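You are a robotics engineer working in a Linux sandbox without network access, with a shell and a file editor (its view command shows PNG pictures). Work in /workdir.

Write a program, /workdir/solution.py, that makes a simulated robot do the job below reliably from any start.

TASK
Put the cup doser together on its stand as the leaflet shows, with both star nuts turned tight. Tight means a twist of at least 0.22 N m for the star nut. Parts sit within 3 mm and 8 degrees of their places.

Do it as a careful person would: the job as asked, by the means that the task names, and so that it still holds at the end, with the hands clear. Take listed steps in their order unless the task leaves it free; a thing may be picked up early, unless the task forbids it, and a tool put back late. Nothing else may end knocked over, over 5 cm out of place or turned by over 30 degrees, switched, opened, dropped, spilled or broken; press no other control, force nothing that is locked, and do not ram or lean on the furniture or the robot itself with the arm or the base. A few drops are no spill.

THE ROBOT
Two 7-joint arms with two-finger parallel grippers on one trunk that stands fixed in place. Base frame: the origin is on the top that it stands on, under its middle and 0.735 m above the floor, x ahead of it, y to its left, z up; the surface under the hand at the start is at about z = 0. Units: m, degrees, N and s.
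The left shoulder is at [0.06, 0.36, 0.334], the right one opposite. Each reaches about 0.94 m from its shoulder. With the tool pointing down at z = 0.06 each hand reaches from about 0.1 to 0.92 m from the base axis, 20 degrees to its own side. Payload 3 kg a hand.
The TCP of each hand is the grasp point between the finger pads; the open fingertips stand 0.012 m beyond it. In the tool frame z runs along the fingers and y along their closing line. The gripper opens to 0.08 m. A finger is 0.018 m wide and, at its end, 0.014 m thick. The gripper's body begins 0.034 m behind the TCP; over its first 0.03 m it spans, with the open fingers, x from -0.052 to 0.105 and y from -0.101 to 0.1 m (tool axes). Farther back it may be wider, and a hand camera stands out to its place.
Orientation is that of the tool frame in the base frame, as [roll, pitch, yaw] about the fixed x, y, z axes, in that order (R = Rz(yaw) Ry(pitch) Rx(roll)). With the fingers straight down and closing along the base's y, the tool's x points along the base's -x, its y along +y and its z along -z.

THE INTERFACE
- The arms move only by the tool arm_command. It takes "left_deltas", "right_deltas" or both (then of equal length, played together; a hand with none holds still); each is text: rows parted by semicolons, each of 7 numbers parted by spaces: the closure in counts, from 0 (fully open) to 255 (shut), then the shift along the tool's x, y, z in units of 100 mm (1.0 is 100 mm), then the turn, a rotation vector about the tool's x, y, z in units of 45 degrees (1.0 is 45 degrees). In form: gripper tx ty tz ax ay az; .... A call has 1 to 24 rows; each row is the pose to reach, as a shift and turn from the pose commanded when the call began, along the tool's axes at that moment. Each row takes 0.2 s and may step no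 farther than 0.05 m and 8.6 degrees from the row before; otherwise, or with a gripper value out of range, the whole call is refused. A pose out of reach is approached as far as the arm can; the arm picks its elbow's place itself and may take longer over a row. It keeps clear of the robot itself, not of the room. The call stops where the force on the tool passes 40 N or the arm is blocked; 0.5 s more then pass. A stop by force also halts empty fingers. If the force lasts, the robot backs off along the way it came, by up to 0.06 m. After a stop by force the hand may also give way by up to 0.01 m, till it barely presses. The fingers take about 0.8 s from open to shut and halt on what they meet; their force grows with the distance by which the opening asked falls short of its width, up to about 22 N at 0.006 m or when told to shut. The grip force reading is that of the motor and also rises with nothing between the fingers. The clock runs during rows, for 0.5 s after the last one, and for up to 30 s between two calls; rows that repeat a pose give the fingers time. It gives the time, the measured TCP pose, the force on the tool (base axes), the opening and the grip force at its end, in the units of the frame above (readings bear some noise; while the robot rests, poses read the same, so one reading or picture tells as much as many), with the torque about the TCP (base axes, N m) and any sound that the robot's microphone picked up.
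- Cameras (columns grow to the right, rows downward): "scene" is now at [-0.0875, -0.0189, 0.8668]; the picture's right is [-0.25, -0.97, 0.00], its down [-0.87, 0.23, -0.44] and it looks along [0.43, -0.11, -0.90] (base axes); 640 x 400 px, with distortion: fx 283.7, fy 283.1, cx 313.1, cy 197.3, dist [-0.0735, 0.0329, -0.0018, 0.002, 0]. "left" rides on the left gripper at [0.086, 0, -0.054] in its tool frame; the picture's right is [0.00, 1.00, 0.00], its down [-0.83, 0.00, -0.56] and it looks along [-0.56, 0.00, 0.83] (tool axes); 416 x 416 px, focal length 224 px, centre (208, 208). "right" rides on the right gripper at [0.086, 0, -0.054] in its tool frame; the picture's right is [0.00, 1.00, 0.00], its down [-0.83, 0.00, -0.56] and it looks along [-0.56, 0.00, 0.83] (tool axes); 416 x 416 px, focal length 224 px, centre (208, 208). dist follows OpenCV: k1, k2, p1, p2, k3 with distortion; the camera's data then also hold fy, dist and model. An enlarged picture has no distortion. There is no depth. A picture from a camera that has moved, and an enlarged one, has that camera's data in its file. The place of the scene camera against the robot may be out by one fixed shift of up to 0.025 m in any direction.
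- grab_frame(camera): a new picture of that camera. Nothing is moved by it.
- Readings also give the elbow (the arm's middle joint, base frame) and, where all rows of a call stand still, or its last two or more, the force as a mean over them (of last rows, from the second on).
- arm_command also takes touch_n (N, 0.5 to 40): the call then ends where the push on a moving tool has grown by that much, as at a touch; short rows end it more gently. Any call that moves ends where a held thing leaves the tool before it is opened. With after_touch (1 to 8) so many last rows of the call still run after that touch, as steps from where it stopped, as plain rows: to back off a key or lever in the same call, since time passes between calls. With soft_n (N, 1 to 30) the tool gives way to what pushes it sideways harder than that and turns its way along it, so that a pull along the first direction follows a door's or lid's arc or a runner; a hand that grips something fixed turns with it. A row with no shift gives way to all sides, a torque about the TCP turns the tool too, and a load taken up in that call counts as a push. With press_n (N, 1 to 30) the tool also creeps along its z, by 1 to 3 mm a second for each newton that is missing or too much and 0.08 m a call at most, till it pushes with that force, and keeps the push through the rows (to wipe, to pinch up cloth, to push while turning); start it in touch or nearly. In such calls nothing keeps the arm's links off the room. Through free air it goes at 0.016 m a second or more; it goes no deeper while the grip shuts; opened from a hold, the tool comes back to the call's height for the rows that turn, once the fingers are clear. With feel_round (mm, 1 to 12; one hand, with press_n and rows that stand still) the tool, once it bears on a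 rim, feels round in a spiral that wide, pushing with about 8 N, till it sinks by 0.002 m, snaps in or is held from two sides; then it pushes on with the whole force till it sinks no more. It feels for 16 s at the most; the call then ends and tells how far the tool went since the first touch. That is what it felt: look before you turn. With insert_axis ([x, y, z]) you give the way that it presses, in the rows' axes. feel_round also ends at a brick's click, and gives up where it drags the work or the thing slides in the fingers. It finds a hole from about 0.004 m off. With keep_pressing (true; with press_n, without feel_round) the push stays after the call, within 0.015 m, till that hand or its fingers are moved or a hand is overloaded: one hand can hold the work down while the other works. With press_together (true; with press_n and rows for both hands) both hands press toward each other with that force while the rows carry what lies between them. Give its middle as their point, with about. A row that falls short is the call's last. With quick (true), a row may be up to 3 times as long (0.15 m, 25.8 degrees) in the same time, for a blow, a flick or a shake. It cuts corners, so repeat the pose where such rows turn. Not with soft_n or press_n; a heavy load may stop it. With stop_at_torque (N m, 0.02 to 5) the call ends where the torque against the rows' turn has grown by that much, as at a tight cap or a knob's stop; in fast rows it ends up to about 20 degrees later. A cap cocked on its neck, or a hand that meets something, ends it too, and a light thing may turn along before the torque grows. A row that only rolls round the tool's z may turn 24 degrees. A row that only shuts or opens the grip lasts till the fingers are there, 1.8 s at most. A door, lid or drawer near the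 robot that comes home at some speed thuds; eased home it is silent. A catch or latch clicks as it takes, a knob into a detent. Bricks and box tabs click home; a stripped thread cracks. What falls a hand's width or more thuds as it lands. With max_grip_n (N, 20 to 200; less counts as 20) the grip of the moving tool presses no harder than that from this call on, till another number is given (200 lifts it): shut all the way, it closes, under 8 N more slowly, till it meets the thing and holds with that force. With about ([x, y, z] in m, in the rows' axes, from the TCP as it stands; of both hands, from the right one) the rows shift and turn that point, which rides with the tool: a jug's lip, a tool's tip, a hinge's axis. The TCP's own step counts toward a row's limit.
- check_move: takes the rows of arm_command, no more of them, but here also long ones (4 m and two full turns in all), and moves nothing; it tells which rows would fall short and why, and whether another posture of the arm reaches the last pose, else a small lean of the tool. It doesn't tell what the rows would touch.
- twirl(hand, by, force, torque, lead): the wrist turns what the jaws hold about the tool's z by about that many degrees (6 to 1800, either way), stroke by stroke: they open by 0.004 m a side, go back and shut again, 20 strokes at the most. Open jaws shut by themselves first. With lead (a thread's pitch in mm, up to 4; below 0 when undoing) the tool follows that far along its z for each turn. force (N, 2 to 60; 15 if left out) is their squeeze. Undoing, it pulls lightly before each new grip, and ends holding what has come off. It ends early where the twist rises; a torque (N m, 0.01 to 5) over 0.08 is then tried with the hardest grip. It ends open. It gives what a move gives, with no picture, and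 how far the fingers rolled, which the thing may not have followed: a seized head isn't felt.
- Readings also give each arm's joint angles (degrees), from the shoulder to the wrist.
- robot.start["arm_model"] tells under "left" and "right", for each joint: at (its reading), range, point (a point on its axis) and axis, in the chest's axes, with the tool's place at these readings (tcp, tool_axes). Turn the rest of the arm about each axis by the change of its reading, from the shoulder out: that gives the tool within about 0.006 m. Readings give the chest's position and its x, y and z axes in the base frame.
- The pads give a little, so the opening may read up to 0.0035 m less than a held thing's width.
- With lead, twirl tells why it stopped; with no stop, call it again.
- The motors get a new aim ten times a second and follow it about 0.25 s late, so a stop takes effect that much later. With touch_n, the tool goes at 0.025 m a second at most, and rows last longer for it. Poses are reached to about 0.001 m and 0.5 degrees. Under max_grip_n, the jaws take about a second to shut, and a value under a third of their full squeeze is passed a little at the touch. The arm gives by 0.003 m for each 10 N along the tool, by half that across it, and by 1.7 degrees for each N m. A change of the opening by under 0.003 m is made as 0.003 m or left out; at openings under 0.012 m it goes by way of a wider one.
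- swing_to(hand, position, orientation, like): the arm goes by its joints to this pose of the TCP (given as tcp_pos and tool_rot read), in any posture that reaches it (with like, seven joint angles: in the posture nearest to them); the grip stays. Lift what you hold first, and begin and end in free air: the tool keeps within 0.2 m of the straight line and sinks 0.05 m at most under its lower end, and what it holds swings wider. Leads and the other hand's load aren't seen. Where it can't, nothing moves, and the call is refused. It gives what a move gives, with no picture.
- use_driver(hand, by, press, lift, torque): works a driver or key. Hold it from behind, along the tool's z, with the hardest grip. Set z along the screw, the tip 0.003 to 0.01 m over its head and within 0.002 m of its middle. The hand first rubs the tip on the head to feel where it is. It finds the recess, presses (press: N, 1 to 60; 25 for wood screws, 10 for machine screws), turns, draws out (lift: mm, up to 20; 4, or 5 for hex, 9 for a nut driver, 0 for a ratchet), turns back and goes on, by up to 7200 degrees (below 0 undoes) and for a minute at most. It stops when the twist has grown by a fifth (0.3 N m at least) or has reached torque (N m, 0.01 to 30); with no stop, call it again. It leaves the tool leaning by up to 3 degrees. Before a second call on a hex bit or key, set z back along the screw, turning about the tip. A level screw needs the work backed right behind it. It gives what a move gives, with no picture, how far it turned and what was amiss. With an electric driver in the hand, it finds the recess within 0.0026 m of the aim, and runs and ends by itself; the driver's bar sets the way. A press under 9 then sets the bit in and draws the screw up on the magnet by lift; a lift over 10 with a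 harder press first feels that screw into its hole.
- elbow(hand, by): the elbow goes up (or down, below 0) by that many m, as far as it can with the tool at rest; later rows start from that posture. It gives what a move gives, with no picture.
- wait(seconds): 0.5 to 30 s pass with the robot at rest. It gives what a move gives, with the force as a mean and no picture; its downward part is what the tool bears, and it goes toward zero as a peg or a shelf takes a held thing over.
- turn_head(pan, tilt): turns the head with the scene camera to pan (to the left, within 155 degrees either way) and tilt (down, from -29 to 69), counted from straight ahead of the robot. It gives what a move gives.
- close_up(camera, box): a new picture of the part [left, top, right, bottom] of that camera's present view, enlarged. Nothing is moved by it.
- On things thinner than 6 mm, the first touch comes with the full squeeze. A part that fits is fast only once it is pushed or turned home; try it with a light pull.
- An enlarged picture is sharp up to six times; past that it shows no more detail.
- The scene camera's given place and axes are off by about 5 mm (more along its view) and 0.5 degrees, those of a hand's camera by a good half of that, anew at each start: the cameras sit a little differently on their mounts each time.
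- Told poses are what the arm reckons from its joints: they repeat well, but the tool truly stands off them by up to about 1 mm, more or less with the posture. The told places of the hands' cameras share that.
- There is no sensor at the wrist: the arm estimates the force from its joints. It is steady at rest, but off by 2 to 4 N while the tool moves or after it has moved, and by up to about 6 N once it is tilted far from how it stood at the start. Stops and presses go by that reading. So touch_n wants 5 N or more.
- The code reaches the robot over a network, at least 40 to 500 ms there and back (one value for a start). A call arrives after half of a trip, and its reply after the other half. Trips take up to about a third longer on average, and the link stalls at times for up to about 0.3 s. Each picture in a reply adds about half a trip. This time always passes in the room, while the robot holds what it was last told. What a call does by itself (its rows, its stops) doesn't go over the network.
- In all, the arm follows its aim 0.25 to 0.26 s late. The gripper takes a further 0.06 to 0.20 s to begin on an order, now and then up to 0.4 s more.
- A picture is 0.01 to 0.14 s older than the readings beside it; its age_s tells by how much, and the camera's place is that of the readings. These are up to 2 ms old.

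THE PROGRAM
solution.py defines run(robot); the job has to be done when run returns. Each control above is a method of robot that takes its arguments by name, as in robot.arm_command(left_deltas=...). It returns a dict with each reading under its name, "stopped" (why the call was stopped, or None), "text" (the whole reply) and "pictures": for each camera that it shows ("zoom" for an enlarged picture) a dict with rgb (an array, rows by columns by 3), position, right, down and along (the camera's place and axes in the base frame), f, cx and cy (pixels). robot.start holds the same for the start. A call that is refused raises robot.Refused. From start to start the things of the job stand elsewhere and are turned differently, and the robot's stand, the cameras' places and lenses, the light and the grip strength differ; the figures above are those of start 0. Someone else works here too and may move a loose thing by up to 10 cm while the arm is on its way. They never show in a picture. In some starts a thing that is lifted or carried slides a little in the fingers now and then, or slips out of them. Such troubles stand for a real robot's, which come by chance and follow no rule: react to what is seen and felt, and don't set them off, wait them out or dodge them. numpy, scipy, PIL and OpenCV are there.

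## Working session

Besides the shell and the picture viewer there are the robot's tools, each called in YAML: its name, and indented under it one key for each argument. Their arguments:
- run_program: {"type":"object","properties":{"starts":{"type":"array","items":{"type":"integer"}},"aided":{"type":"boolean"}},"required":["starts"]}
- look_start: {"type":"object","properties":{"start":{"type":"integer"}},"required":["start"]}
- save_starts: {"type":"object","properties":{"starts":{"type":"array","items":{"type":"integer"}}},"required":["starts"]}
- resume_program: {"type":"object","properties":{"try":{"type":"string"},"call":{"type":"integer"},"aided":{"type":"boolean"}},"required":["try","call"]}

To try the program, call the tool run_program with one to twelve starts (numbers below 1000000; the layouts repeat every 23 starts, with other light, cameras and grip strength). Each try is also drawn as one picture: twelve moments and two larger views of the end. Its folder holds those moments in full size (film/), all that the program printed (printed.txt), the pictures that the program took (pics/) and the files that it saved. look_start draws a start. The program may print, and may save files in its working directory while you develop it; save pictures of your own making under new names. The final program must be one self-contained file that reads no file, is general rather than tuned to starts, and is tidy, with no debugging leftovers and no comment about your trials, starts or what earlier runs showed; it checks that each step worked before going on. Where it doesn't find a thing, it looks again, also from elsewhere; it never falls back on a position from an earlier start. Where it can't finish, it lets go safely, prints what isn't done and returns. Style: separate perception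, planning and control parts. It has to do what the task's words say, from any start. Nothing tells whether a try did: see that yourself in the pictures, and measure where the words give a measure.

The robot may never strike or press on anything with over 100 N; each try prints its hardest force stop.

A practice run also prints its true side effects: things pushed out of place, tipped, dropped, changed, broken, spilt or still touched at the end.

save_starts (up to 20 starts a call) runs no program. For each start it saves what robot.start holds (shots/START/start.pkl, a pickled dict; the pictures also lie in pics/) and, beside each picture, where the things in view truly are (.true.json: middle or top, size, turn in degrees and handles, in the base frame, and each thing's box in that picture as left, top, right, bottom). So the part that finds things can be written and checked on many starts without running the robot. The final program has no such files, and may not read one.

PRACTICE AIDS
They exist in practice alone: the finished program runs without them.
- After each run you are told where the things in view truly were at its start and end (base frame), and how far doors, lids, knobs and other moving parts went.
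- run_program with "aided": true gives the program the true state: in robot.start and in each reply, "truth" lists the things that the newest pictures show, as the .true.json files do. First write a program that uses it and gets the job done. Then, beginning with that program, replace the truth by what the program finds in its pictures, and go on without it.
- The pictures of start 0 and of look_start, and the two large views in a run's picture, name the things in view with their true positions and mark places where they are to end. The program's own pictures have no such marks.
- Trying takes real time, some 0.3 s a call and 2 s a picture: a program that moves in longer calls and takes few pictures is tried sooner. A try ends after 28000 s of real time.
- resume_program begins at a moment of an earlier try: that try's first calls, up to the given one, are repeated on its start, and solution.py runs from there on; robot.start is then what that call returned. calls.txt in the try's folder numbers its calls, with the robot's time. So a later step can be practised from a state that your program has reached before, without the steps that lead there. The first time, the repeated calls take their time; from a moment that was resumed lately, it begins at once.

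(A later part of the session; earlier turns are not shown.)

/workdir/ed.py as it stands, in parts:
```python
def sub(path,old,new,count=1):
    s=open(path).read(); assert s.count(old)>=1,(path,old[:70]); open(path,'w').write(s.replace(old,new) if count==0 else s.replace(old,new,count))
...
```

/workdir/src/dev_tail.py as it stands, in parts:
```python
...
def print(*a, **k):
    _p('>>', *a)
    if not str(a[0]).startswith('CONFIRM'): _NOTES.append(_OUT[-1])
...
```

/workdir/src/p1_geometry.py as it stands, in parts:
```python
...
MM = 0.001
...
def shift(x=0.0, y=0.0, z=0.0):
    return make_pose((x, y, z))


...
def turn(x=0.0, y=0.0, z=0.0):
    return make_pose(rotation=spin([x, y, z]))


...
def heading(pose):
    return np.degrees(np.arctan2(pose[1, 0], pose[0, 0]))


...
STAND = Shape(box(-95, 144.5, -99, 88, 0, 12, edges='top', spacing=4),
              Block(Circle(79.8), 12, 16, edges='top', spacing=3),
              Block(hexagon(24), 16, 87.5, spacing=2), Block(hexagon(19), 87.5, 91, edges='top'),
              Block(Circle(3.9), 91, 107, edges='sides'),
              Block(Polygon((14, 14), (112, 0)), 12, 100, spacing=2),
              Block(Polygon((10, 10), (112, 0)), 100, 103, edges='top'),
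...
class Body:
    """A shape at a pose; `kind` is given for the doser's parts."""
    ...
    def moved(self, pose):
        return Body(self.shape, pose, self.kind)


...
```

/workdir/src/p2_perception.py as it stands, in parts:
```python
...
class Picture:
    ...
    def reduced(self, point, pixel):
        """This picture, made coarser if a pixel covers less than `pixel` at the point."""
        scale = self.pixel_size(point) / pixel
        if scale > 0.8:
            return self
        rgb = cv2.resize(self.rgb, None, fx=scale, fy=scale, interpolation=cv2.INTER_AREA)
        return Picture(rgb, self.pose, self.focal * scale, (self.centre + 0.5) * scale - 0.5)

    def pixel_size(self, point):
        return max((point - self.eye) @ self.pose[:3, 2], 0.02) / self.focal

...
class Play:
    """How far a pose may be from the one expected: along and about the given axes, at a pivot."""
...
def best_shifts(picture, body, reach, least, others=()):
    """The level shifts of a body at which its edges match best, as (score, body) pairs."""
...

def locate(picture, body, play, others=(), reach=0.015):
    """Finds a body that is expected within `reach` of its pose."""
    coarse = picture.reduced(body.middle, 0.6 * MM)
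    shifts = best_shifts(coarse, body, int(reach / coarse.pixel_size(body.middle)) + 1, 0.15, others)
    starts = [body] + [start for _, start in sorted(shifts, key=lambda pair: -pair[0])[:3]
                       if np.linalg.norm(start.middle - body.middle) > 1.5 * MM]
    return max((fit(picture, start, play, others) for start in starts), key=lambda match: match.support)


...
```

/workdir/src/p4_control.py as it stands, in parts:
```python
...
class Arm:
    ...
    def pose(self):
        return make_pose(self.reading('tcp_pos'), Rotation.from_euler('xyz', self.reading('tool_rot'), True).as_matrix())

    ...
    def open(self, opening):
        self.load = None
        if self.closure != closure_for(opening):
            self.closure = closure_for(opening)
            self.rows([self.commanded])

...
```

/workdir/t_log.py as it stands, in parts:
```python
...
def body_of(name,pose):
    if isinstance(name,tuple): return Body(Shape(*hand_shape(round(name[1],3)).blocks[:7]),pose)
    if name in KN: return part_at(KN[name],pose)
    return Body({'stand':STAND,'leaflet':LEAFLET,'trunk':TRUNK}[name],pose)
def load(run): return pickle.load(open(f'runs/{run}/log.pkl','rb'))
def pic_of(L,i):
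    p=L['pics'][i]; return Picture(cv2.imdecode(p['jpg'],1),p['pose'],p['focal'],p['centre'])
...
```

```bash
cd /workdir && sed -n 1,330p src/p5_task.py
```

```text
# --------------------------------------------------------------------------------------
# The job
# --------------------------------------------------------------------------------------

class Workplace:
    """What is known of the table: the stand with what is fitted on it, the loose parts and the leaflets."""

    def __init__(self):
        self.stand = None
        self.leaflets, self.loose = [], []
        self.fitted = {}        # seat: its part's pose in the stand's frame
        self.ground = []        # places that are known to be on the table
        self.phantoms = []      # parts that the head saw and a closer look did not bear out
        self.fallen = set()     # the kinds of which a part may have fallen over
        self.stale = True       # whether a part has got to an unknown place

    def base(self, seat, fitted=None):
        """The body that a seat belongs to."""
        return next((part_at(seat.on, self.stand.pose @ pose) for other, pose in (fitted or self.fitted).items()
                     if other.kind is seat.on), self.stand)

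    def place(self, seat, fitted=None):
        return self.base(seat, fitted).pose @ seat.pose

    def fitted_before(self, seat):
        """What will have been fitted when a seat's turn comes."""
        fitted = dict(self.fitted)
        for other in SEATS[:SEATS.index(seat)]:
            fitted.setdefault(other, inverse(self.stand.pose) @ self.place(other, fitted))
        return fitted

    def fixtures(self, fitted=None):
        if self.stand is None:
            return [Body(TRUNK, np.eye(4))]
        return [Body(TRUNK, np.eye(4)), self.stand, *self.leaflets,
                *(part_at(seat.kind, self.stand.pose @ pose) for seat, pose in (fitted or self.fitted).items())]

    def bodies(self, without=None, fitted=None):
        return [body for body in self.fixtures(fitted) + self.loose
                if without is None or body.shape is not without.shape or apart(body.pose, without.pose)[0] > 5 * MM]

    def space(self, without=None, fitted=None):
        props = [Body(LEAFLET_PROP, leaflet.pose @ inverse(LEAFLET_SLOPE)) for leaflet in self.leaflets]
        return Space(self.bodies(without, fitted) + props)

    def needed(self, kind):
        return sum(seat.kind is kind and seat not in self.fitted for seat in SEATS)

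    def missing(self):
        return [kind for kind in KINDS if sum(part.kind is kind for part in self.loose) < self.needed(kind)]

    def discover(self, pictures, hiding=(), ignored=()):
        """Adds the missing parts that show in the pictures."""
        for tumbled in (False, True):
            kinds = [kind for kind in self.missing() if not tumbled or kind in self.fallen]
            for match in find_parts(pictures, self.bodies() + list(hiding), kinds, tumbled):
                part = at_rest(match.body)
                if part.kind in self.missing() and not any(part.kind is other.kind and overlap(part, other)
                                                           for other in ignored):
                    self.loose.append(part)

    def take_sighting(self, seat, seen):
        """Brings the stand in line with where the body that a seat belongs to was seen."""
        turned = turn(z=heading(inverse(self.base(seat).pose) @ seen.pose))
        self.stand = self.stand.moved(shift(*(seen.pose - self.base(seat).pose)[:2, 3]) @ self.stand.pose
                                      @ (np.eye(4) if seat.on else turned))
        for other, pose in self.fitted.items():
            if seat.on and seat.on in (other.kind, other.on):
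                self.fitted[other] = turned @ pose


def on_table(body):
    return body.moved(make_pose(body.pose[:3, 3] * (1, 1, 0), spin([0, 0, heading(body.pose)])))


@dataclass
class Pick:
    part: Body
    grip: Grip
    way: Approach

    @property
    def cost(self):
        return self.way.cost

    @property
    def held(self):
        return inverse(self.grip.poses[-1]) @ self.part.pose


@dataclass
class Placing:
    """A load that is lined up over its seat."""
    arm: Arm
    seat: Seat
    above: np.ndarray   # the tool's pose above the stand
    seated: float       # the tool's height with the part home
    short: float        # by how much the hand has to stay above that


class Planner:
    """Chooses arms, grips and places."""

    def __init__(self, workplace, arms):
        self.workplace, self.arms = workplace, arms
        self.dead_ends = []     # arms, and poses that they failed to get to

    def effort(self, arm, pose):
        """What it costs to get an arm to a pose."""
        if any(other is arm and close(pose, failed, 0.02, 20) for other, failed in self.dead_ends):
            return np.inf
        distance, angle = apart(arm.pose, pose)
        return 4 if arm.parked else min(2.0, 40 * distance + angle / 10) + 2 * distance

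    def view(self, point, distance):
        """A pose from which a hand's camera sees the table around a point."""
        space = self.workplace.space()
        options = viewpoints(space, point, distance, self.workplace.bodies())
        return cheapest(approach(arm.side, space, [tool], cost + self.effort(arm, tool))
                        for arm in self.arms.values() for cost, tool in options)

    def calibration(self, arm):
        """Poses that roll a hand half round above the stand, with a swerve toward the post."""
        stand, space = self.workplace.stand.pose, self.workplace.space()
        rolls = np.arange(0, 181, 30)
        places = apply(stand, at_height(np.outer(np.sin(np.radians(rolls)), (0.07, 0)), 0.19))
        options = []
        for first, offset in itertools.product(range(0, 360, 30), ((0, 0, 0), (0.03, 0.06, 0), (0.03, -0.06, 0))):
            poses = [shift(*place + offset) @ pointing_down(first + roll) for place, roll in zip(places, rolls)]
            options.append(approach(arm.side, space, poses, 30 * np.linalg.norm(offset) + self.effort(arm, poses[0])))
        return cheapest(options)

    def picks(self, part, arm, space, options):
        ways = [(grip, approach(arm.side, space, grip.poses, grip.cost + self.effort(arm, grip.poses[0])))
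                for grip in options]
        return sorted((Pick(part, grip, way) for grip, way in ways if way), key=lambda pick: pick.cost)

    def fitting(self, arm, seat, held, space, fitted=None):
        place = self.workplace.place(seat, fitted)
        mouth = apply(place, at_height(0.014 * unit(np.arange(0, 360, 30)), seat.depth + 2 * MM))
        bodies = self.workplace.fixtures(fitted)[1:]
        return cheapest(approach(arm.side, space, poses, cost + 8 * hidden_share(mouth, poses[1], bodies)
                                 + self.effort(arm, poses[0])) for cost, poses in fittings(seat, place, space, held))

    def direct_pick(self, part, seat, fitted=None):
        """A pick from which the same arm can bring the part to its seat."""
        space = self.workplace.space(part, fitted)
        options, best = grips(part, space) if lean(part.pose) < 45 else [], None
        for arm in self.arms.values():
            for pick in self.picks(part, arm, space, options)[:2]:
                fitting = self.fitting(arm, seat, pick.held, space, fitted)
                if fitting:
                    pick.way.cost += fitting.cost
                    best = cheapest([best, pick])
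                    break
        return best

    def any_pick(self, part):
        space = self.workplace.space(part)
        options = grips(part, space, (0, -15, 15, -30, 28, -45))
        return cheapest(pick for arm in self.arms.values() for pick in self.picks(part, arm, space, options))

    def set_down(self, arm, seat):
        """A way to put the arm's load on a free spot, if possible one from which it can be brought to its seat later."""
        workplace, kind = self.workplace, arm.load.kind
        fitted = workplace.fitted_before(seat)
        space = workplace.space(fitted=fitted)
        border = cv2.convexHull(np.float32(workplace.ground))
        spots = [spot for spot in itertools.product(np.arange(0.15, 0.65, 0.03), np.arange(-0.7, 0.7, 0.03))
                 if cv2.pointPolygonTest(border, spot, False) > 0]
        room = space.tree.query(at_height(spots, 0.015))[0] - kind.shape.high[1]
        costs = (np.hypot(*(spots - workplace.stand.pose[:2, 3]).T) + 0.5 * np.hypot(*(spots - arm.pose[:2, 3]).T)
                 - 4 * np.minimum(room, 0.06))
        hand, held = hand_at(arm.width + 0.014), standing(arm.load) @ inverse(arm.load.pose)
        fallback = None
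        for index in [index for index in np.argsort(costs) if room[index] > 0.025][:150]:
            options = []
            for yaw in range(0, 360, 30):
                tool = shift(*spots[index]) @ turn(z=yaw) @ held
                poses = [shift(z=0.09) @ tool, shift(z=0.006) @ tool, tool]
                gap = way_gap(space, poses, [hand, arm.load])
                if gap > 0.008:
                    options.append(approach(arm.side, space, poses, tightness(gap) + self.effort(arm, poses[0])))
            for way in sorted(filter(None, options), key=lambda way: way.cost)[:4 if kind is SCRAPER else 1]:
                part = at_rest(arm.load.moved(way.poses[-1] @ arm.load.pose))
                if lean(part.pose) > 45 or self.direct_pick(part, seat, fitted):
                    return way
                fallback = fallback or way
        return fallback


class Job:
    ATTEMPTS = 8
    THREAD_PITCH = 1.25
    TORQUE = 0.4
    TOLERANCE = 2.8 * MM
    SPRING = 22 * MM    # how far the arm may give under a firm push
    # Where the hands look for missing parts: first where the robot hides the table from its head, then all over.
    LOOKOUTS = [(0.25, -0.62), (0.25, 0.6), (0.1, 0.0), (0.05, -0.2), (0.05, 0.2), (0.45, -0.75), (0.45, 0.7),
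                *itertools.product((0.3, 0.6), (0.35, 0.0, -0.35))]

    def __init__(self, robot):
        self.link = Link(robot)
        self.arms = {side: Arm(self.link, side) for side in ('left', 'right')}
        self.head = Head(self.link)
        self.workplace = Workplace()
        self.planner = Planner(self.workplace, self.arms)
        self.placing = None

    # Getting about

    def travel(self, arm, posture):
        for other in self.arms.values():
            if other is not arm:
                self.park(other)
        self.planner.dead_ends.append((arm, arm.chain.forward(posture)[0]))
        self.swing(arm, posture)
        self.planner.dead_ends.pop()

    def swing(self, arm, posture):
        stops = route(arm.chain, self.workplace.space(), arm.joints, posture, arm.riders)
        if stops is None:
            raise Setback(f'there is no clear way for the {arm.side} arm')
        arm.swing(stops)

    def park(self, *arms):
        for arm in arms:
            if not arm.parked:
                self.swing(arm, PARKED)
                arm.straighten(PARKED)

    def withdraw(self):
        """Lifts the hands out from between the things on the table."""
        for arm in self.arms.values():
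            tool, space = arm.pose, self.workplace.space()
            rise = next((rise for rise in np.arange(0, 0.14, 0.01) if tool[2, 3] + rise > 0.11
                         and space.tool_gap(shift(z=rise) @ tool, arm.riders, 0.03) > 0.015), 0.02)
            if rise > 0:
                arm.move(shift(z=rise) @ tool, touch_n=20)

    # Looking

    def survey(self):
        """Finds the stand and the leaflets, and measures the head's camera and one hand's against the stand."""
        workplace, head = self.workplace, self.head
        self.park(*self.arms.values())
        head.turn_to_next_view()
        overview = head.overview()
        found = find_stand(overview)
        if found is None:
            raise Setback('the stand was not found')
        seen = fit(head.close_up(overview.project(found.body.middle)), found.body,
                   Play((0.02, 0.02, 0.02), (0.3, 0.3, 5)), reach=6 * MM).body
        workplace.stand = rough = on_table(seen)
        leaflets = workplace.leaflets = find_leaflets(overview.seen_from(rough.pose @ inverse(seen.pose) @ overview.pose))
        self.calibrate(self.arms['right' if rough.pose[1, 3] > -0.1 else 'left'])
        head.error = workplace.stand.pose @ inverse(seen.pose)
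        workplace.leaflets = [body.moved(workplace.stand.pose @ inverse(rough.pose) @ body.pose) for body in leaflets]
        workplace.ground = list(workplace.stand.surface[:, :2])

    def calibrate(self, arm):
        """Measures how a hand's camera sits by rolling the hand over the stand."""
        workplace, way = self.workplace, self.planner.calibration(arm)
        if way is None:
            raise Setback(f'the {arm.side} arm cannot reach the stand')
        self.travel(arm, way.posture)
        views, stand = [], workplace.stand
        for index, pose in enumerate(way.poses[::3]):
            arm.go(*way.poses[max(0, 3 * index - 2):3 * index], pose)
            picture, others = arm.look(), workplace.bodies(workplace.stand) + [arm.fingers]
            rough = locate(picture, stand, Play((0.02, 0.02, 0.005), (0.5, 0.5, 5)), others, 0.04)
            views.append(fit(picture, rough.body, Play((0.005, 0.005, 0.005), (1, 1, 1)), others))
            if views[-1].support < 0.4:
                raise Setback('the stand was not where it had been seen')
            stand = on_table(views[-1].body)
        arm.mount, workplace.stand = calibrate(views, stand)

    def ready(self, side):
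        arm = self.arms[side]
        if arm.mount is None:
            self.calibrate(arm)
        return arm

    def take_stock(self):
        """Finds the loose parts, with the head and, while any is missing, with the hands' cameras."""
        workplace = self.workplace
        self.park(*self.arms.values())
        workplace.loose = []
        workplace.discover(self.head.tiles(), ignored=workplace.phantoms)
        for place in self.LOOKOUTS:
            view = workplace.missing() and self.planner.view(np.array([*place, 0]), 0.32)
            if view:
                arm = self.ready(view.side)
                self.travel(arm, view.posture)
                workplace.discover([arm.look()], [arm.fingers])
        workplace.ground += [part.middle[:2] for part in workplace.loose]
        workplace.fallen.update(workplace.missing())
        workplace.stale = False

    def review(self, arm, part):
        """Looks at a loose part and its neighbours from above, and checks that it is still there."""
        workplace, picture = self.workplace, arm.look()
        gone = []
        for body in sorted(workplace.loose, key=lambda body: body is not part):
            others = workplace.bodies(body) + [arm.fingers]
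            if body is part or (apart(body.pose, part.pose)[0] < 0.2 and picture.edges(body, others)[2] > 0.8):
                match = locate(picture, body, UNDER_HAND, others)
                if match.sure:
                    body.pose = at_rest(match.body).pose
                else:
                    gone.append(body)
        if gone:
            workplace.loose = [body for body in workplace.loose if body not in gone]
            count = len(workplace.loose) + len(gone)
            workplace.discover([picture], [arm.fingers])
            workplace.stale |= len(workplace.loose) < count
        if part in gone:
            workplace.phantoms = workplace.phantoms[-1:] + [part]
            raise Setback(f'the {part.kind.name} is no longer where it was')

    def measure_load(self, arm, picture):
        """Finds how the part sits between the fingers now."""
        tool, part = arm.pose, arm.carried
        others = [arm.fingers] + self.workplace.fixtures()[1:]
        axes, pads = tool[:3, :3], apply(tool, (0, 0, 0.007))
        firm = fit(picture, part, Play((1 * MM, 1 * MM, 0.25 * MM), (0.15, 0.25, 1.5), axes, pads), others)
        loose = Play((0.008, 1 * MM, 0.008), (1, 10, 8), axes, pads)
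        slid = locate(picture, part, loose, others, 0.008)
```

```bash
cd /workdir && sed -n 330,640p src/p5_task.py; cat ed.py
```

```text
        slid = locate(picture, part, loose, others, 0.008)
        if max(firm.support, slid.support) < 0.5:
            swung = [tool @ shift(z=0.007) @ turn(y=angle) @ shift(z=-0.007) @ arm.load.pose for angle in range(-48, 49, 8)]
            slid = max((locate(picture, part.moved(pose), loose, others, 0.008) for pose in swung),
                       key=lambda match: match.support)
        match = slid if slid.support > firm.support + 0.06 else firm
        arm.load = part.moved(inverse(tool) @ match.body.pose)
        return match.support > 0.35

    def sight_seat(self, arm, picture, seat, play):
        """Where a seat is, as this hand's camera sees it."""
        workplace = self.workplace
        base = workplace.base(seat)
        others = workplace.bodies(base) + [arm.fingers] + ([arm.carried] if arm.load else [])
        match = fit(picture, base, Play((play, play, 0.4 * MM), (0.05, 0.05, 1.5 if seat.on else 0.2)), others)
        if match.support < 0.3:
            return workplace.place(seat)
        workplace.take_sighting(seat, match.body)
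        return match.body.pose @ seat.pose

    # Taking and putting down

    def take(self, part, plan):
        """Takes a loose part with the pick that `plan` gives for it. Gives the arm that holds it."""
        looking = None
        for _ in range(5):
            pick = plan(part)
            if pick is None:
                raise Setback(f'the {part.kind.name} cannot be gripped where it lies')
            arm = self.ready(pick.way.side)
            arm.open(pick.grip.opening)
            if arm is looking and close(arm.pose, pick.grip.poses[0], 0.02, 12):
                if self.grip(arm, pick):
                    return arm
            else:
                self.travel(arm, pick.way.posture)
            self.review(arm, part)
            looking = arm
        raise Setback(f'the {part.kind.name} could not be taken')

    def grip(self, arm, pick):
        """Goes down on a part, grips it and lifts it. Where that fails, the hand comes back up empty."""
        part, (above, near, around) = pick.part, pick.grip.poses
        if arm.move(above, near, touch_n=10):
            match = locate(arm.look(part.surface), part, UNDER_HAND, self.workplace.bodies(part) + [arm.fingers], 0.005)
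            seen = at_rest(match.body)
            if match.sure and close(seen.pose, part.pose, 4 * MM, 8):
                near, around = (seen.pose @ inverse(part.pose) @ pose for pose in (near, around))
                if arm.move(near, around, step=0.005, touch_n=8):
                    held = inverse(arm.pose) @ seen.pose
                    arm.shut()
                    if abs(arm.width - pick.grip.width) < 5 * MM:
                        self.workplace.loose.remove(part)
                        arm.load = part.moved(shift(y=-held[1, 3]) @ held)
                        arm.go(shift(z=3 * MM) @ around, shift(z=3 * MM) @ near, above)
                        return True
                    arm.open(pick.grip.opening)
        arm.go(near, above)
        return False

    def put_down(self, arm, seat):
        way = self.planner.set_down(arm, seat)
        if way is None:
            raise Setback(f'there is no free spot for the {arm.load.kind.name}')
        self.travel(arm, way.posture)
        if arm.move(way.poses[1], touch_n=10):
            arm.move(shift(z=-3 * MM) @ way.poses[2], step=0.0015, touch_n=5)
        part = at_rest(arm.carried)
        arm.open(arm.width + 0.014)
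        self.workplace.loose.append(part)
        arm.go(way.poses[0])

    def relocate(self, part, seat):
        """Stands a part that cannot be brought to its seat as it lies on a free spot."""
        arm = self.take(part, self.planner.any_pick)
        self.measure_load(arm, arm.look(arm.carried.surface))
        self.put_down(arm, seat)

    def clear_ahead(self):
        """Moves those parts away now that the growing doser would shut in."""
        workplace = self.workplace
        if workplace.stale:
            self.take_stock()
        for part in list(workplace.loose):
            seat = last_seat(part.kind)
            if part in workplace.loose and np.linalg.norm(part.middle - workplace.stand.middle) < 0.3:
                if not grips(part, workplace.space(part, workplace.fitted_before(seat))) and self.planner.any_pick(part):
                    self.relocate(part, seat)

    def fetch(self, seat):
        """Gets a part for a seat into a hand that can bring it there."""
        workplace, planner = self.workplace, self.planner
        if workplace.stale or not any(part.kind is seat.kind for part in workplace.loose):
            self.take_stock()
        for _ in range(3):
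            parts = [part for part in workplace.loose if part.kind is seat.kind]
            if not parts:
                raise Lost(f'no {seat.kind.name} was found')
            pick = cheapest(planner.direct_pick(part, seat) for part in parts)
            if pick:
                return self.take(pick.part, lambda part: planner.direct_pick(part, seat))
            pick = cheapest(planner.any_pick(part) for part in parts)
            if pick is None:
                raise Setback(f'the {seat.kind.name} cannot be gripped where it lies')
            self.relocate(pick.part, seat)
        raise Setback(f'the {seat.kind.name} could not be stood where it can be fitted from')

    # Fitting

    def aim(self, arm, seat, play):
        """Looks at the load and its seat in one picture; gives the tool's pose that would seat it."""
        mouth = apply(self.workplace.place(seat), at_height(0.04 * unit(np.arange(0, 360, 45)), seat.depth))
        picture = arm.look(np.vstack([arm.carried.surface, mouth]) if seat.on else None)
        if not self.measure_load(arm, picture):
            return None
        place = self.sight_seat(arm, picture, seat, play)
        twist = heading(inverse(place) @ arm.carried.pose)
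        if seat.kind.symmetry and seat.kind is not NUT:
            twist = np.round(twist * seat.kind.symmetry / 360) * 360 / seat.kind.symmetry
        return place @ turn(z=twist) @ inverse(arm.load.pose)

    def line_up(self, arm, seat):
        """Brings the load just over its seat."""
        for _ in range(3):
            held = arm.load.pose
            way = self.planner.fitting(arm, seat, held, self.workplace.space())
            if way is None:
                break
            self.travel(arm, way.posture)
            seated = self.aim(arm, seat, 1.5 * MM)
            if seated is None:
                break
            if close(held, arm.load.pose, 2.5 * MM, 2.5):
                above = at_level(seated, arm.height)
                arm.go(above, shift(z=seat.depth + 3 * MM) @ seated, touch_n=10)
                seated = self.aim(arm, seat, 0.6 * MM)
                if seated is not None and close(held, arm.load.pose, 3.5 * MM, 3.5):
                    arm.settle(shift(z=seat.depth + 2 * MM) @ seated)
                    short = (way.poses[2] @ held)[2, 3] - self.workplace.place(seat)[2, 3]
                    return Placing(arm, seat, above, seated[2, 3], short)
                arm.go(above)
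        name = arm.load.kind.name
        self.put_down(arm, seat)
        raise Setback(f'the {name} has to be gripped anew')

    def slide_home(self, placing):
        """Lowers the load into its seat, feeling for the way where it catches. Tells whether it went in."""
        arm, seat = placing.arm, placing.seat
        mouth, lowest = placing.seated + seat.depth, placing.seated + placing.short
        entered = mouth - (2.5 if seat.on else 5.5) * MM
        arm.push_down(mouth - 8 * MM, 1.2 * MM, 7)
        if arm.height > entered:
            arm.feel_way_in()
            if arm.height > entered:
                return False
        if seat.on:
            self.centre_disc(arm, seat)
        goal, force = (lowest - self.SPRING, 22) if seat.kind.push_fit else (lowest, 14)
        arm.push_down(goal, 3 * MM, force)
        if arm.height > lowest + 5 * MM:
            axis = self.workplace.base(seat).pose if seat.on else self.workplace.place(seat)
            arm.push_down(max(goal, arm.height - 0.02), 1 * MM, force + 6, sway_about=axis)
            arm.push_down(goal, 3 * MM, force + 6)
        return arm.height < (mouth - 8 * MM if seat.kind.push_fit else lowest + 8 * MM)

    def centre_disc(self, arm, seat):
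        """Turns a disc, by the part in its hole, to the middle of its play on the shaft."""
        stand = self.workplace.stand.pose
        x, y, _ = apply(inverse(stand), arm.carried.pose[:3, 3])
        error = (np.degrees(np.arctan2(y, x)) + 30) % 60 - 30
        if abs(error) > 0.7:
            arm.move(stand @ turn(z=-error) @ inverse(stand) @ arm.commanded, step=0.001, touch_n=6)

    def press_home(self, placing, height):
        """Presses a part that stands up to `height` too high down by its rim, with the fingertips."""
        arm, seat = placing.arm, placing.seat
        place = self.workplace.place(seat)
        on_rim = place[2, 3] + seat.kind.shape.height + FINGERTIP
        arm.go(at_level(arm.commanded, on_rim + height + 6 * MM))
        arm.go(shift(*place[:2, 3] - arm.commanded[:2, 3]) @ arm.commanded)
        arm.open(seat.kind.width - (16 if seat.on else 9) * MM)
        arm.push_down(placing.seated + placing.short if placing.short > 1 * MM else on_rim - self.SPRING, 2 * MM, 28)
        arm.rise_to(on_rim + height + 6 * MM)
        arm.open(seat.kind.width + 2 * RELEASE)

    def screw_on(self, placing):
        """Sets a nut on its stud and starts it on the thread. Tells whether it has caught."""
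        arm = placing.arm
        arm.push_down(placing.seated + placing.seat.depth - 8 * MM, 1 * MM, 6)
        return arm.start_thread(FIRST_TURN)

    def tighten(self, placing):
        arm = placing.arm
        for _ in range(10):
            reply = arm.twirl(720, self.THREAD_PITCH, self.TORQUE)
            self.height_over_seat(arm, placing.seat)
            if reply['stopped']:
                break
        arm.open(NUT.width + 0.014)

    def height_over_seat(self, arm, seat):
        """Looks how far above its place a part stands; None if it is not to be seen there."""
        workplace, picture = self.workplace, arm.look()
        place = self.sight_seat(arm, picture, seat, 1 * MM)
        expected = part_at(seat.kind, place)
        others = workplace.bodies(expected) + [arm.fingers]
        starts = [shift(z=z) @ place @ turn(z=twist) for z in np.arange(0, seat.depth + 0.004, 0.004)
                  for twist in (range(0, 60, 15) if seat.kind is NUT else [0])]
        play = Play((0.4 * MM, 0.4 * MM, 0.01), (0.5, 0.5, 10))
        match = max((fit(picture, expected.moved(start), play, others) for start in starts), key=lambda match: match.support)
        if match.support < 0.35:
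            return None
        twist = heading(inverse(place) @ match.body.pose) if seat.kind.symmetry else 0
        workplace.fitted[seat] = inverse(workplace.stand.pose) @ workplace.place(seat) @ turn(z=twist)
        return match.body.pose[2, 3] - place[2, 3]

    def confirm(self, placing):
        """Looks whether a part has gone all the way down, and presses it home if it has not."""
        arm, seat, workplace = placing.arm, placing.seat, self.workplace
        for _ in range(3):
            arm.rise_to(placing.above[2, 3])
            height = self.height_over_seat(arm, seat)
            if height is None:
                pose = workplace.fitted.pop(seat)
                self.take_stock()
                if seat.kind not in workplace.missing():
                    raise Setback(f'the {seat.kind.name} has come off')
                workplace.fitted[seat] = pose
                return
            if height < self.TOLERANCE or seat.kind is NUT or height + seat.kind.overlap < placing.short:
                return
            self.press_home(placing, height)

    def place_part(self, seat):
        """Fetches a part, sets it in its seat and lets go of it."""
        arm = next((arm for arm in self.arms.values() if arm.load), None)
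        if arm and arm.load.kind is not seat.kind:
            self.put_down(arm, last_seat(arm.load.kind))
        if not (arm and arm.load):
            arm = self.fetch(seat)
        placing = self.placing = self.line_up(arm, seat)
        if not (self.screw_on if seat.kind is NUT else self.slide_home)(placing):
            arm.rise_to(placing.above[2, 3])
            raise Setback(f'the {seat.kind.name} did not go in')
        self.workplace.fitted[seat] = inverse(self.workplace.stand.pose) @ self.workplace.place(seat)
        if seat.kind is NUT:
            self.tighten(placing)
        else:
            height = arm.height - placing.seated
            arm.open(seat.kind.width + 2 * RELEASE)
            if seat.kind.push_fit:
                self.press_home(placing, height + 6 * MM)

    def fit_part(self, seat):
        if seat not in self.workplace.fitted:
            self.place_part(seat)
        self.confirm(self.placing)
        self.planner.dead_ends.clear()

    # The whole

    def persist(self, step, *arguments):
        """Runs a step, and again after a setback, until it works or the attempts are used up."""
        spent = 0
        while True:
            try:
                if spent:
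                    self.withdraw()
                return step(*arguments)
            except Setback as setback:
                if isinstance(setback, Slip):
                    self.workplace.stale = True
                    self.workplace.fallen.add(setback.kind)
                spent += 4 if isinstance(setback, Lost) else 1
                if spent >= self.ATTEMPTS:
                    raise
                print(f'Trying again: {setback}.')

    def leave(self):
        for arm in self.arms.values():
            if arm.load:
                self.put_down(arm, last_seat(arm.load.kind))
        self.park(*self.arms.values())

    def run(self):
        try:
            self.persist(self.survey)
            self.persist(self.clear_ahead)
            for seat in SEATS:
                self.persist(self.fit_part, seat)
            print('The cup doser is assembled.')
        except Setback as setback:
            left = ', '.join(seat.kind.name for seat in SEATS if seat not in self.workplace.fitted)
            print(f'Not finished: {setback}. Still to be fitted: {left}.')
        try:
            self.withdraw()
            self.persist(self.leave)
        except Setback as setback:
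            print(f'The arms could not be parked: {setback}.')


def run(robot):
    Job(robot).run()
def sub(path,old,new,count=1):
    s=open(path).read(); assert s.count(old)>=1,(path,old[:70]); open(path,'w').write(s.replace(old,new) if count==0 else s.replace(old,new,count))
def between(path,start,end,new):
    s=open(path).read(); a=s.index(start); b=s.index(end,a) if end else len(s); open(path,'w').write(s[:a]+new+s[b:])
p1,p2,p3,p4,p5=[f'/workdir/src/{n}.py' for n in ('p1_geometry','p2_perception','p3_planning','p4_control','p5_task')]
dev='/workdir/src/dev_tail.py'
```

```bash
cd /workdir && ls runs && cat t_off.py && cat build.sh && cat resume.py && cat t_log.py
```

```text
002_start0
003_start8
004_start10
005_start8
006_start8
007_start0
007_start1
007_start10
007_start11
007_start2
007_start3
007_start4
007_start5
007_start6
007_start7
007_start8
007_start9
008_start8
009_start8
010_start8
011_start8
012_start8
013_start8
014_start8
015_start3
015_start8
016_start8
"""offline harness: job_from(state) builds a Job with a fake robot"""
import sys,time,pickle,glob
src=''.join(open(f).read() for f in sorted(glob.glob('/workdir/src/p[1-9]_*.py'))); exec(src)
np.set_printoptions(precision=3,suppress=True,linewidth=190)
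KN={k.name:k for k in KINDS}
def set_joints(job,side,q):
    p=Chain(side).forward(np.array(q,float))[0]; r=job.link.readings
    r[side+'_tcp_pos']=p[:3,3].tolist(); r[side+'_tool_rot']=Rotation.from_matrix(p[:3,:3]).as_euler('xyz',True).tolist(); r[side+'_joint angles']=list(q)
class Fake:
    start={f'{s}_{k}':v for s in('left','right') for k,v in dict(tcp_pos=[0,0,0],tool_rot=[0,0,0],width=0.08).items()}
def job_from(S):
    job=Job(Fake()); w=job.workplace
    for s in job.arms: set_joints(job,s,S.get('joints',{}).get(s,PARKED))
    w.stand=Body(STAND,S['stand']); w.leaflets=[Body(LEAFLET,p) for p in S['leaflets']]; w.loose=[part_at(KN[n],p) for n,p in S['loose']]
    w.fitted={SEATS[i]:p for i,p in S['fitted'].items()}; w.ground=S['ground']; w.stale=False
    return job
def states(run): return pickle.load(open(f'/workdir/runs/{run}/log.pkl','rb'))['states']
#!/bin/bash
cd /workdir; cat src/p[1-9]_*.py > solution.py; [ "$1" = final ] || cat src/dev_tail.py >> solution.py; python3 -c "import solution" && wc -l solution.py
import sys,pickle
S=pickle.load(open(f'runs/{sys.argv[1]}/log.pkl','rb'))['states']
c=[call for call,s in S.items() if s['seat']==int(sys.argv[2])]
call=c[int(sys.argv[3]) if len(sys.argv)>3 else 0]
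pickle.dump(S[call],open('resume.pkl','wb')); print('call',call,'t',S[call]['t'],'of',c)
"""usage: t_log.py RUN out.png pic... : draws logged fits on logged pictures"""
import sys,pickle
exec(open('t_det.py').read().split("if __name__")[0])
KN={k.name:k for k in KINDS}
def body_of(name,pose):
    if isinstance(name,tuple): return Body(Shape(*hand_shape(round(name[1],3)).blocks[:7]),pose)
    if name in KN: return part_at(KN[name],pose)
    return Body({'stand':STAND,'leaflet':LEAFLET,'trunk':TRUNK}[name],pose)
def load(run): return pickle.load(open(f'runs/{run}/log.pkl','rb'))
def pic_of(L,i):
    p=L['pics'][i]; return Picture(cv2.imdecode(p['jpg'],1),p['pose'],p['focal'],p['centre'])
if __name__=='__main__':
    L=load(sys.argv[1]); ims=[]
    for a in sys.argv[3:]:
        raw=a.endswith('r'); i=int(a.rstrip('r')); pic=pic_of(L,i); im=pic.rgb.copy()
        last={}
        for f in L['fits']:
            if f['pic']==i: last[(str(f['name']),tuple(f['start'][:3,3].round(2)))]=f
        if not raw:
          for f in last.values():
            P,_,_=pic.edges(body_of(f['name'],f['pose']),[body_of(*o) for o in f['others']])
            for u in pic.project(P): cv2.circle(im,tuple((u*8).astype(int)),6,(255,0,255),-1,cv2.LINE_AA,3)
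        cv2.putText(im,a,(5,20),0,0.7,(255,255,0),2)
        ims.append(im)
    cols=min(len(ims),2 if len(ims)<=4 else 3); w=max(i.shape[1] for i in ims)
    grid(sys.argv[2],ims,cols,min(1,1700/(cols*w)))
```

```bash
cd /workdir && python3 - <<'E'
from ed import *
sub(p2,'''def locate(picture, body, play, others=(), reach=0.015):
    """Finds a body that is expected within `reach` of its pose."""
    coarse = picture.reduced(body.middle, 0.6 * MM)
    shifts = best_shifts(coarse, body, int(reach / coarse.pixel_size(body.middle)) + 1, 0.15, others)
    starts = [body] + [start for _, start in sorted(shifts, key=lambda pair: -pair[0])[:3]
                       if np.linalg.norm(start.middle - body.middle) > 1.5 * MM]
''','''def locate(picture, body, play, others=(), reach=0.015, yaws=(0,)):
    """Finds a body that is expected within `reach` of its pose, turned by about one of the yaws."""
    coarse = picture.reduced(body.middle, 0.6 * MM)
    pixels = int(reach / coarse.pixel_size(body.middle)) + 1
    shifts = [pair for yaw in yaws for pair in best_shifts(coarse, body.moved(body.pose @ turn(z=yaw)), pixels, 0.1, others)]
    starts = [body] + [start for _, start in sorted(shifts, key=lambda pair: -pair[0])[:3 * len(yaws)]
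                       if np.linalg.norm(start.middle - body.middle) > 1.5 * MM]
''')
sub(p5,'''            rough = locate(picture, stand, Play((0.02, 0.02, 0.005), (0.5, 0.5, 5)), others, 0.04)
''','''            rough = locate(picture, stand, Play((0.02, 0.02, 0.005), (0.5, 0.5, 5)), others, 0.05, (-2, -1, 0, 1, 2))
''')
E
./build.sh; grep -n "locate\|fit p\|calibrated\|Trying" runs/015_start3/dev.txt | head -20; grep -n "locate\|fit p\|calibrated\|Trying" runs/015_start8/dev.txt | head -12
```

```text
2059 solution.py
4:[12]   locate p1 calibrate stand sup 0.68 shown 1.00 d [-10.21 -10.39  -1.39] r [-0.2   0.09 -0.5 ]
5:[12]   fit p1 calibrate stand sup 0.68 shown 1.00 d [ 0. -0. -0.] r [-0.01  0.   -0.  ]
6:[14]   locate p2 calibrate stand sup 0.65 shown 1.00 d [ 5.06 -0.62 -1.5 ] r [-0.26 -0.39  0.09]
7:[14]   fit p2 calibrate stand sup 0.65 shown 1.00 d [ 0.   -0.01  0.  ] r [-0.01 -0.01  0.  ]
8:[16]   locate p3 calibrate stand sup 0.67 shown 1.00 d [ 0.4   5.69 -1.37] r [ 0.31 -0.44 -0.04]
9:[16]   fit p3 calibrate stand sup 0.67 shown 1.00 d [ 0.02  0.   -0.01] r [ 0.02 -0.03  0.  ]
10:[16] calibrated [1.6563 2.0228 0.0928] [-0.2514  0.1336  0.2469] [ 0.3402  0.0602 -0.    ] -90.14814036462347
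18:[32]   locate p13 review post sleeve sup 0.52 shown 1.00 col 0.20 d [0.2  0.56 0.04] r [-0.04  0.03  3.54]
20:[34]   locate p14 grip post sleeve sup 0.59 shown 1.00 col 0.18 d [-0.46 -0.    0.34] r [-0.16  0.17  2.18]
23:[39]   fit p15 measure_load post sleeve sup 0.74 shown 0.86 col 0.16 d [ 0.   -0.2   0.19] r [-0.36 -0.09 -0.05]
24:[39]   locate p15 measure_load post sleeve sup 0.76 shown 0.85 col 0.16 d [ 0.12 -0.56  0.23] r [-0.69 -0.2  -2.01]
25:[39]   fit p15 sight_seat stand sup 0.67 shown 0.70 d [ 0.33 -0.44  0.24] r [ 0.   -0.02  0.01]
26:[41]   fit p16 measure_load post sleeve sup 0.79 shown 0.86 col 0.15 d [0.03 0.01 0.15] r [-0.13 -0.06 -0.01]
27:[41]   locate p16 measure_load post sleeve sup 0.79 shown 0.86 col 0.15 d [ 0.11 -0.23  0.27] r [-0.21 -0.09 -1.25]
28:[41]   fit p16 sight_seat stand sup 0.74 shown 0.52 d [-0.13 -0.18  0.04] r [ 0.01 -0.01  0.01]
29:[48]   fit p17 sight_seat stand sup 0.65 shown 0.84 d [-0.21 -0.08  0.49] r [ 0.01 -0.    0.03]
32:[48] relocate thrust ring [0.022, 0.22] t=134.7 real=310 cpu=206
35:[56]   locate p18 calibrate stand sup 0.62 shown 0.83 d [-0.61  2.31 -0.94] r [0.02 0.03 0.42]
36:[56]   fit p18 calibrate stand sup 0.62 shown 0.83 d [-0.  0. -0.] r [ 0.  0. -0.]
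37:[58]   locate p19 calibrate stand sup 0.58 shown 0.74 d [-1.47 -1.17 -0.92] r [ 0.01 -0.19 -0.01]
4:[15]   locate p1 calibrate stand sup 0.26 shown 1.00 d [-16.12  30.35  -3.12] r [-1.28 -0.78  0.39]
5:[15]   fit p1 calibrate stand sup 0.39 shown 1.00 d [ 2.7  -0.14  0.46] r [-0.27 -0.51 -0.14]
6:[15] >> Trying again: the stand was not where it had been seen.
9:[28]   locate p3 calibrate stand sup 0.72 shown 1.00 d [-7.77 30.21 -2.38] r [-0.33 -0.23  1.1 ]
10:[28]   fit p3 calibrate stand sup 0.72 shown 1.00 d [ 0.   -0.   -0.01] r [-0.01 -0.01  0.01]
11:[30]   locate p4 calibrate stand sup 0.70 shown 0.77 d [ 3.31  1.07 -2.06] r [ 0.1  -0.49 -0.17]
12:[30]   fit p4 calibrate stand sup 0.70 shown 0.77 d [0.01 0.02 0.03] r [ 0.01 -0.01 -0.  ]
13:[32]   locate p5 calibrate stand sup 0.77 shown 1.00 d [-0.59  3.66 -2.52] r [ 0.23 -0.15 -0.07]
14:[32]   fit p5 calibrate stand sup 0.77 shown 1.00 d [-0.    0.   -0.01] r [ 0.   -0.01  0.  ]
15:[32] calibrated [-0.4594  0.1673 -2.7891] [-0.0213 -0.4767  0.1405] [ 0.3907 -0.0894 -0.    ] -90.11946939569812
20:[47]   locate p14 calibrate stand sup 0.76 shown 1.00 d [ 1.79 -2.3  -2.36] r [ 0.02  0.13 -0.13]
21:[47]   fit p14 calibrate stand sup 0.76 shown 1.00 d [-0. -0. -0.] r [-0.  0.  0.]
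```

```bash
cd /workdir && cat > t_cal.py <<'E'
import sys,time
exec(open('t_log.py').read().split("if __name__")[0])
for run in sys.argv[1:]:
    L=load(run)
    f=[f for f in L['fits'] if f['caller']=='calibrate' and f['how']=='locate'][0]
    pic=pic_of(L,f['pic']); others=[body_of(*o) for o in f['others']]
    for dyaw,dx in ((0,0),(1,0.008),(-1,-0.008)):
        t=time.time(); st=Body(STAND,shift(dx,dx)@f['start']@turn(z=dyaw))
        m=locate(pic,st,Play((0.02,0.02,0.005),(0.5,0.5,5)),others,0.05,(-2,-1,0,1,2))
        print(run,round(m.support,2),((m.body.pose-f['start'])[:3,3]*1000).round(1),round(heading(m.body.pose)-heading(f['start']),2),round(time.time()-t,1))
E
python3 t_cal.py 015_start8 015_start3
```

```text
Traceback (most recent call last):
  File "/workdir/t_cal.py", line 2, in <module>
    exec(open('t_log.py').read().split("if __name__")[0])
    ~~~~^^^^^^^^^^^^^^^^^^^^^^^^^^^^^^^^^^^^^^^^^^^^^^^^^
  File "<string>", line 3
    exec(open('t_det.py').read().split("
                                       ^
SyntaxError: unterminated string literal (detected at line 3)
```

```bash
cd /workdir && sed -i '2s/.*/from t_log import */' t_cal.py && python3 t_cal.py 015_start8 015_start3
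```

```text
015_start8 0.72 [-12.   29.1  -2.3] 1.04 0.5
015_start8 0.72 [-12.   29.1  -2.3] 1.05 0.5
015_start8 0.72 [-12.   29.1  -2.3] 1.05 0.5
015_start3 0.68 [-10.2 -10.4  -1.4] -0.5 0.4
015_start3 0.68 [-10.2 -10.4  -1.4] -0.51 0.4
015_start3 0.68 [-10.2 -10.4  -1.4] -0.51 0.5
```

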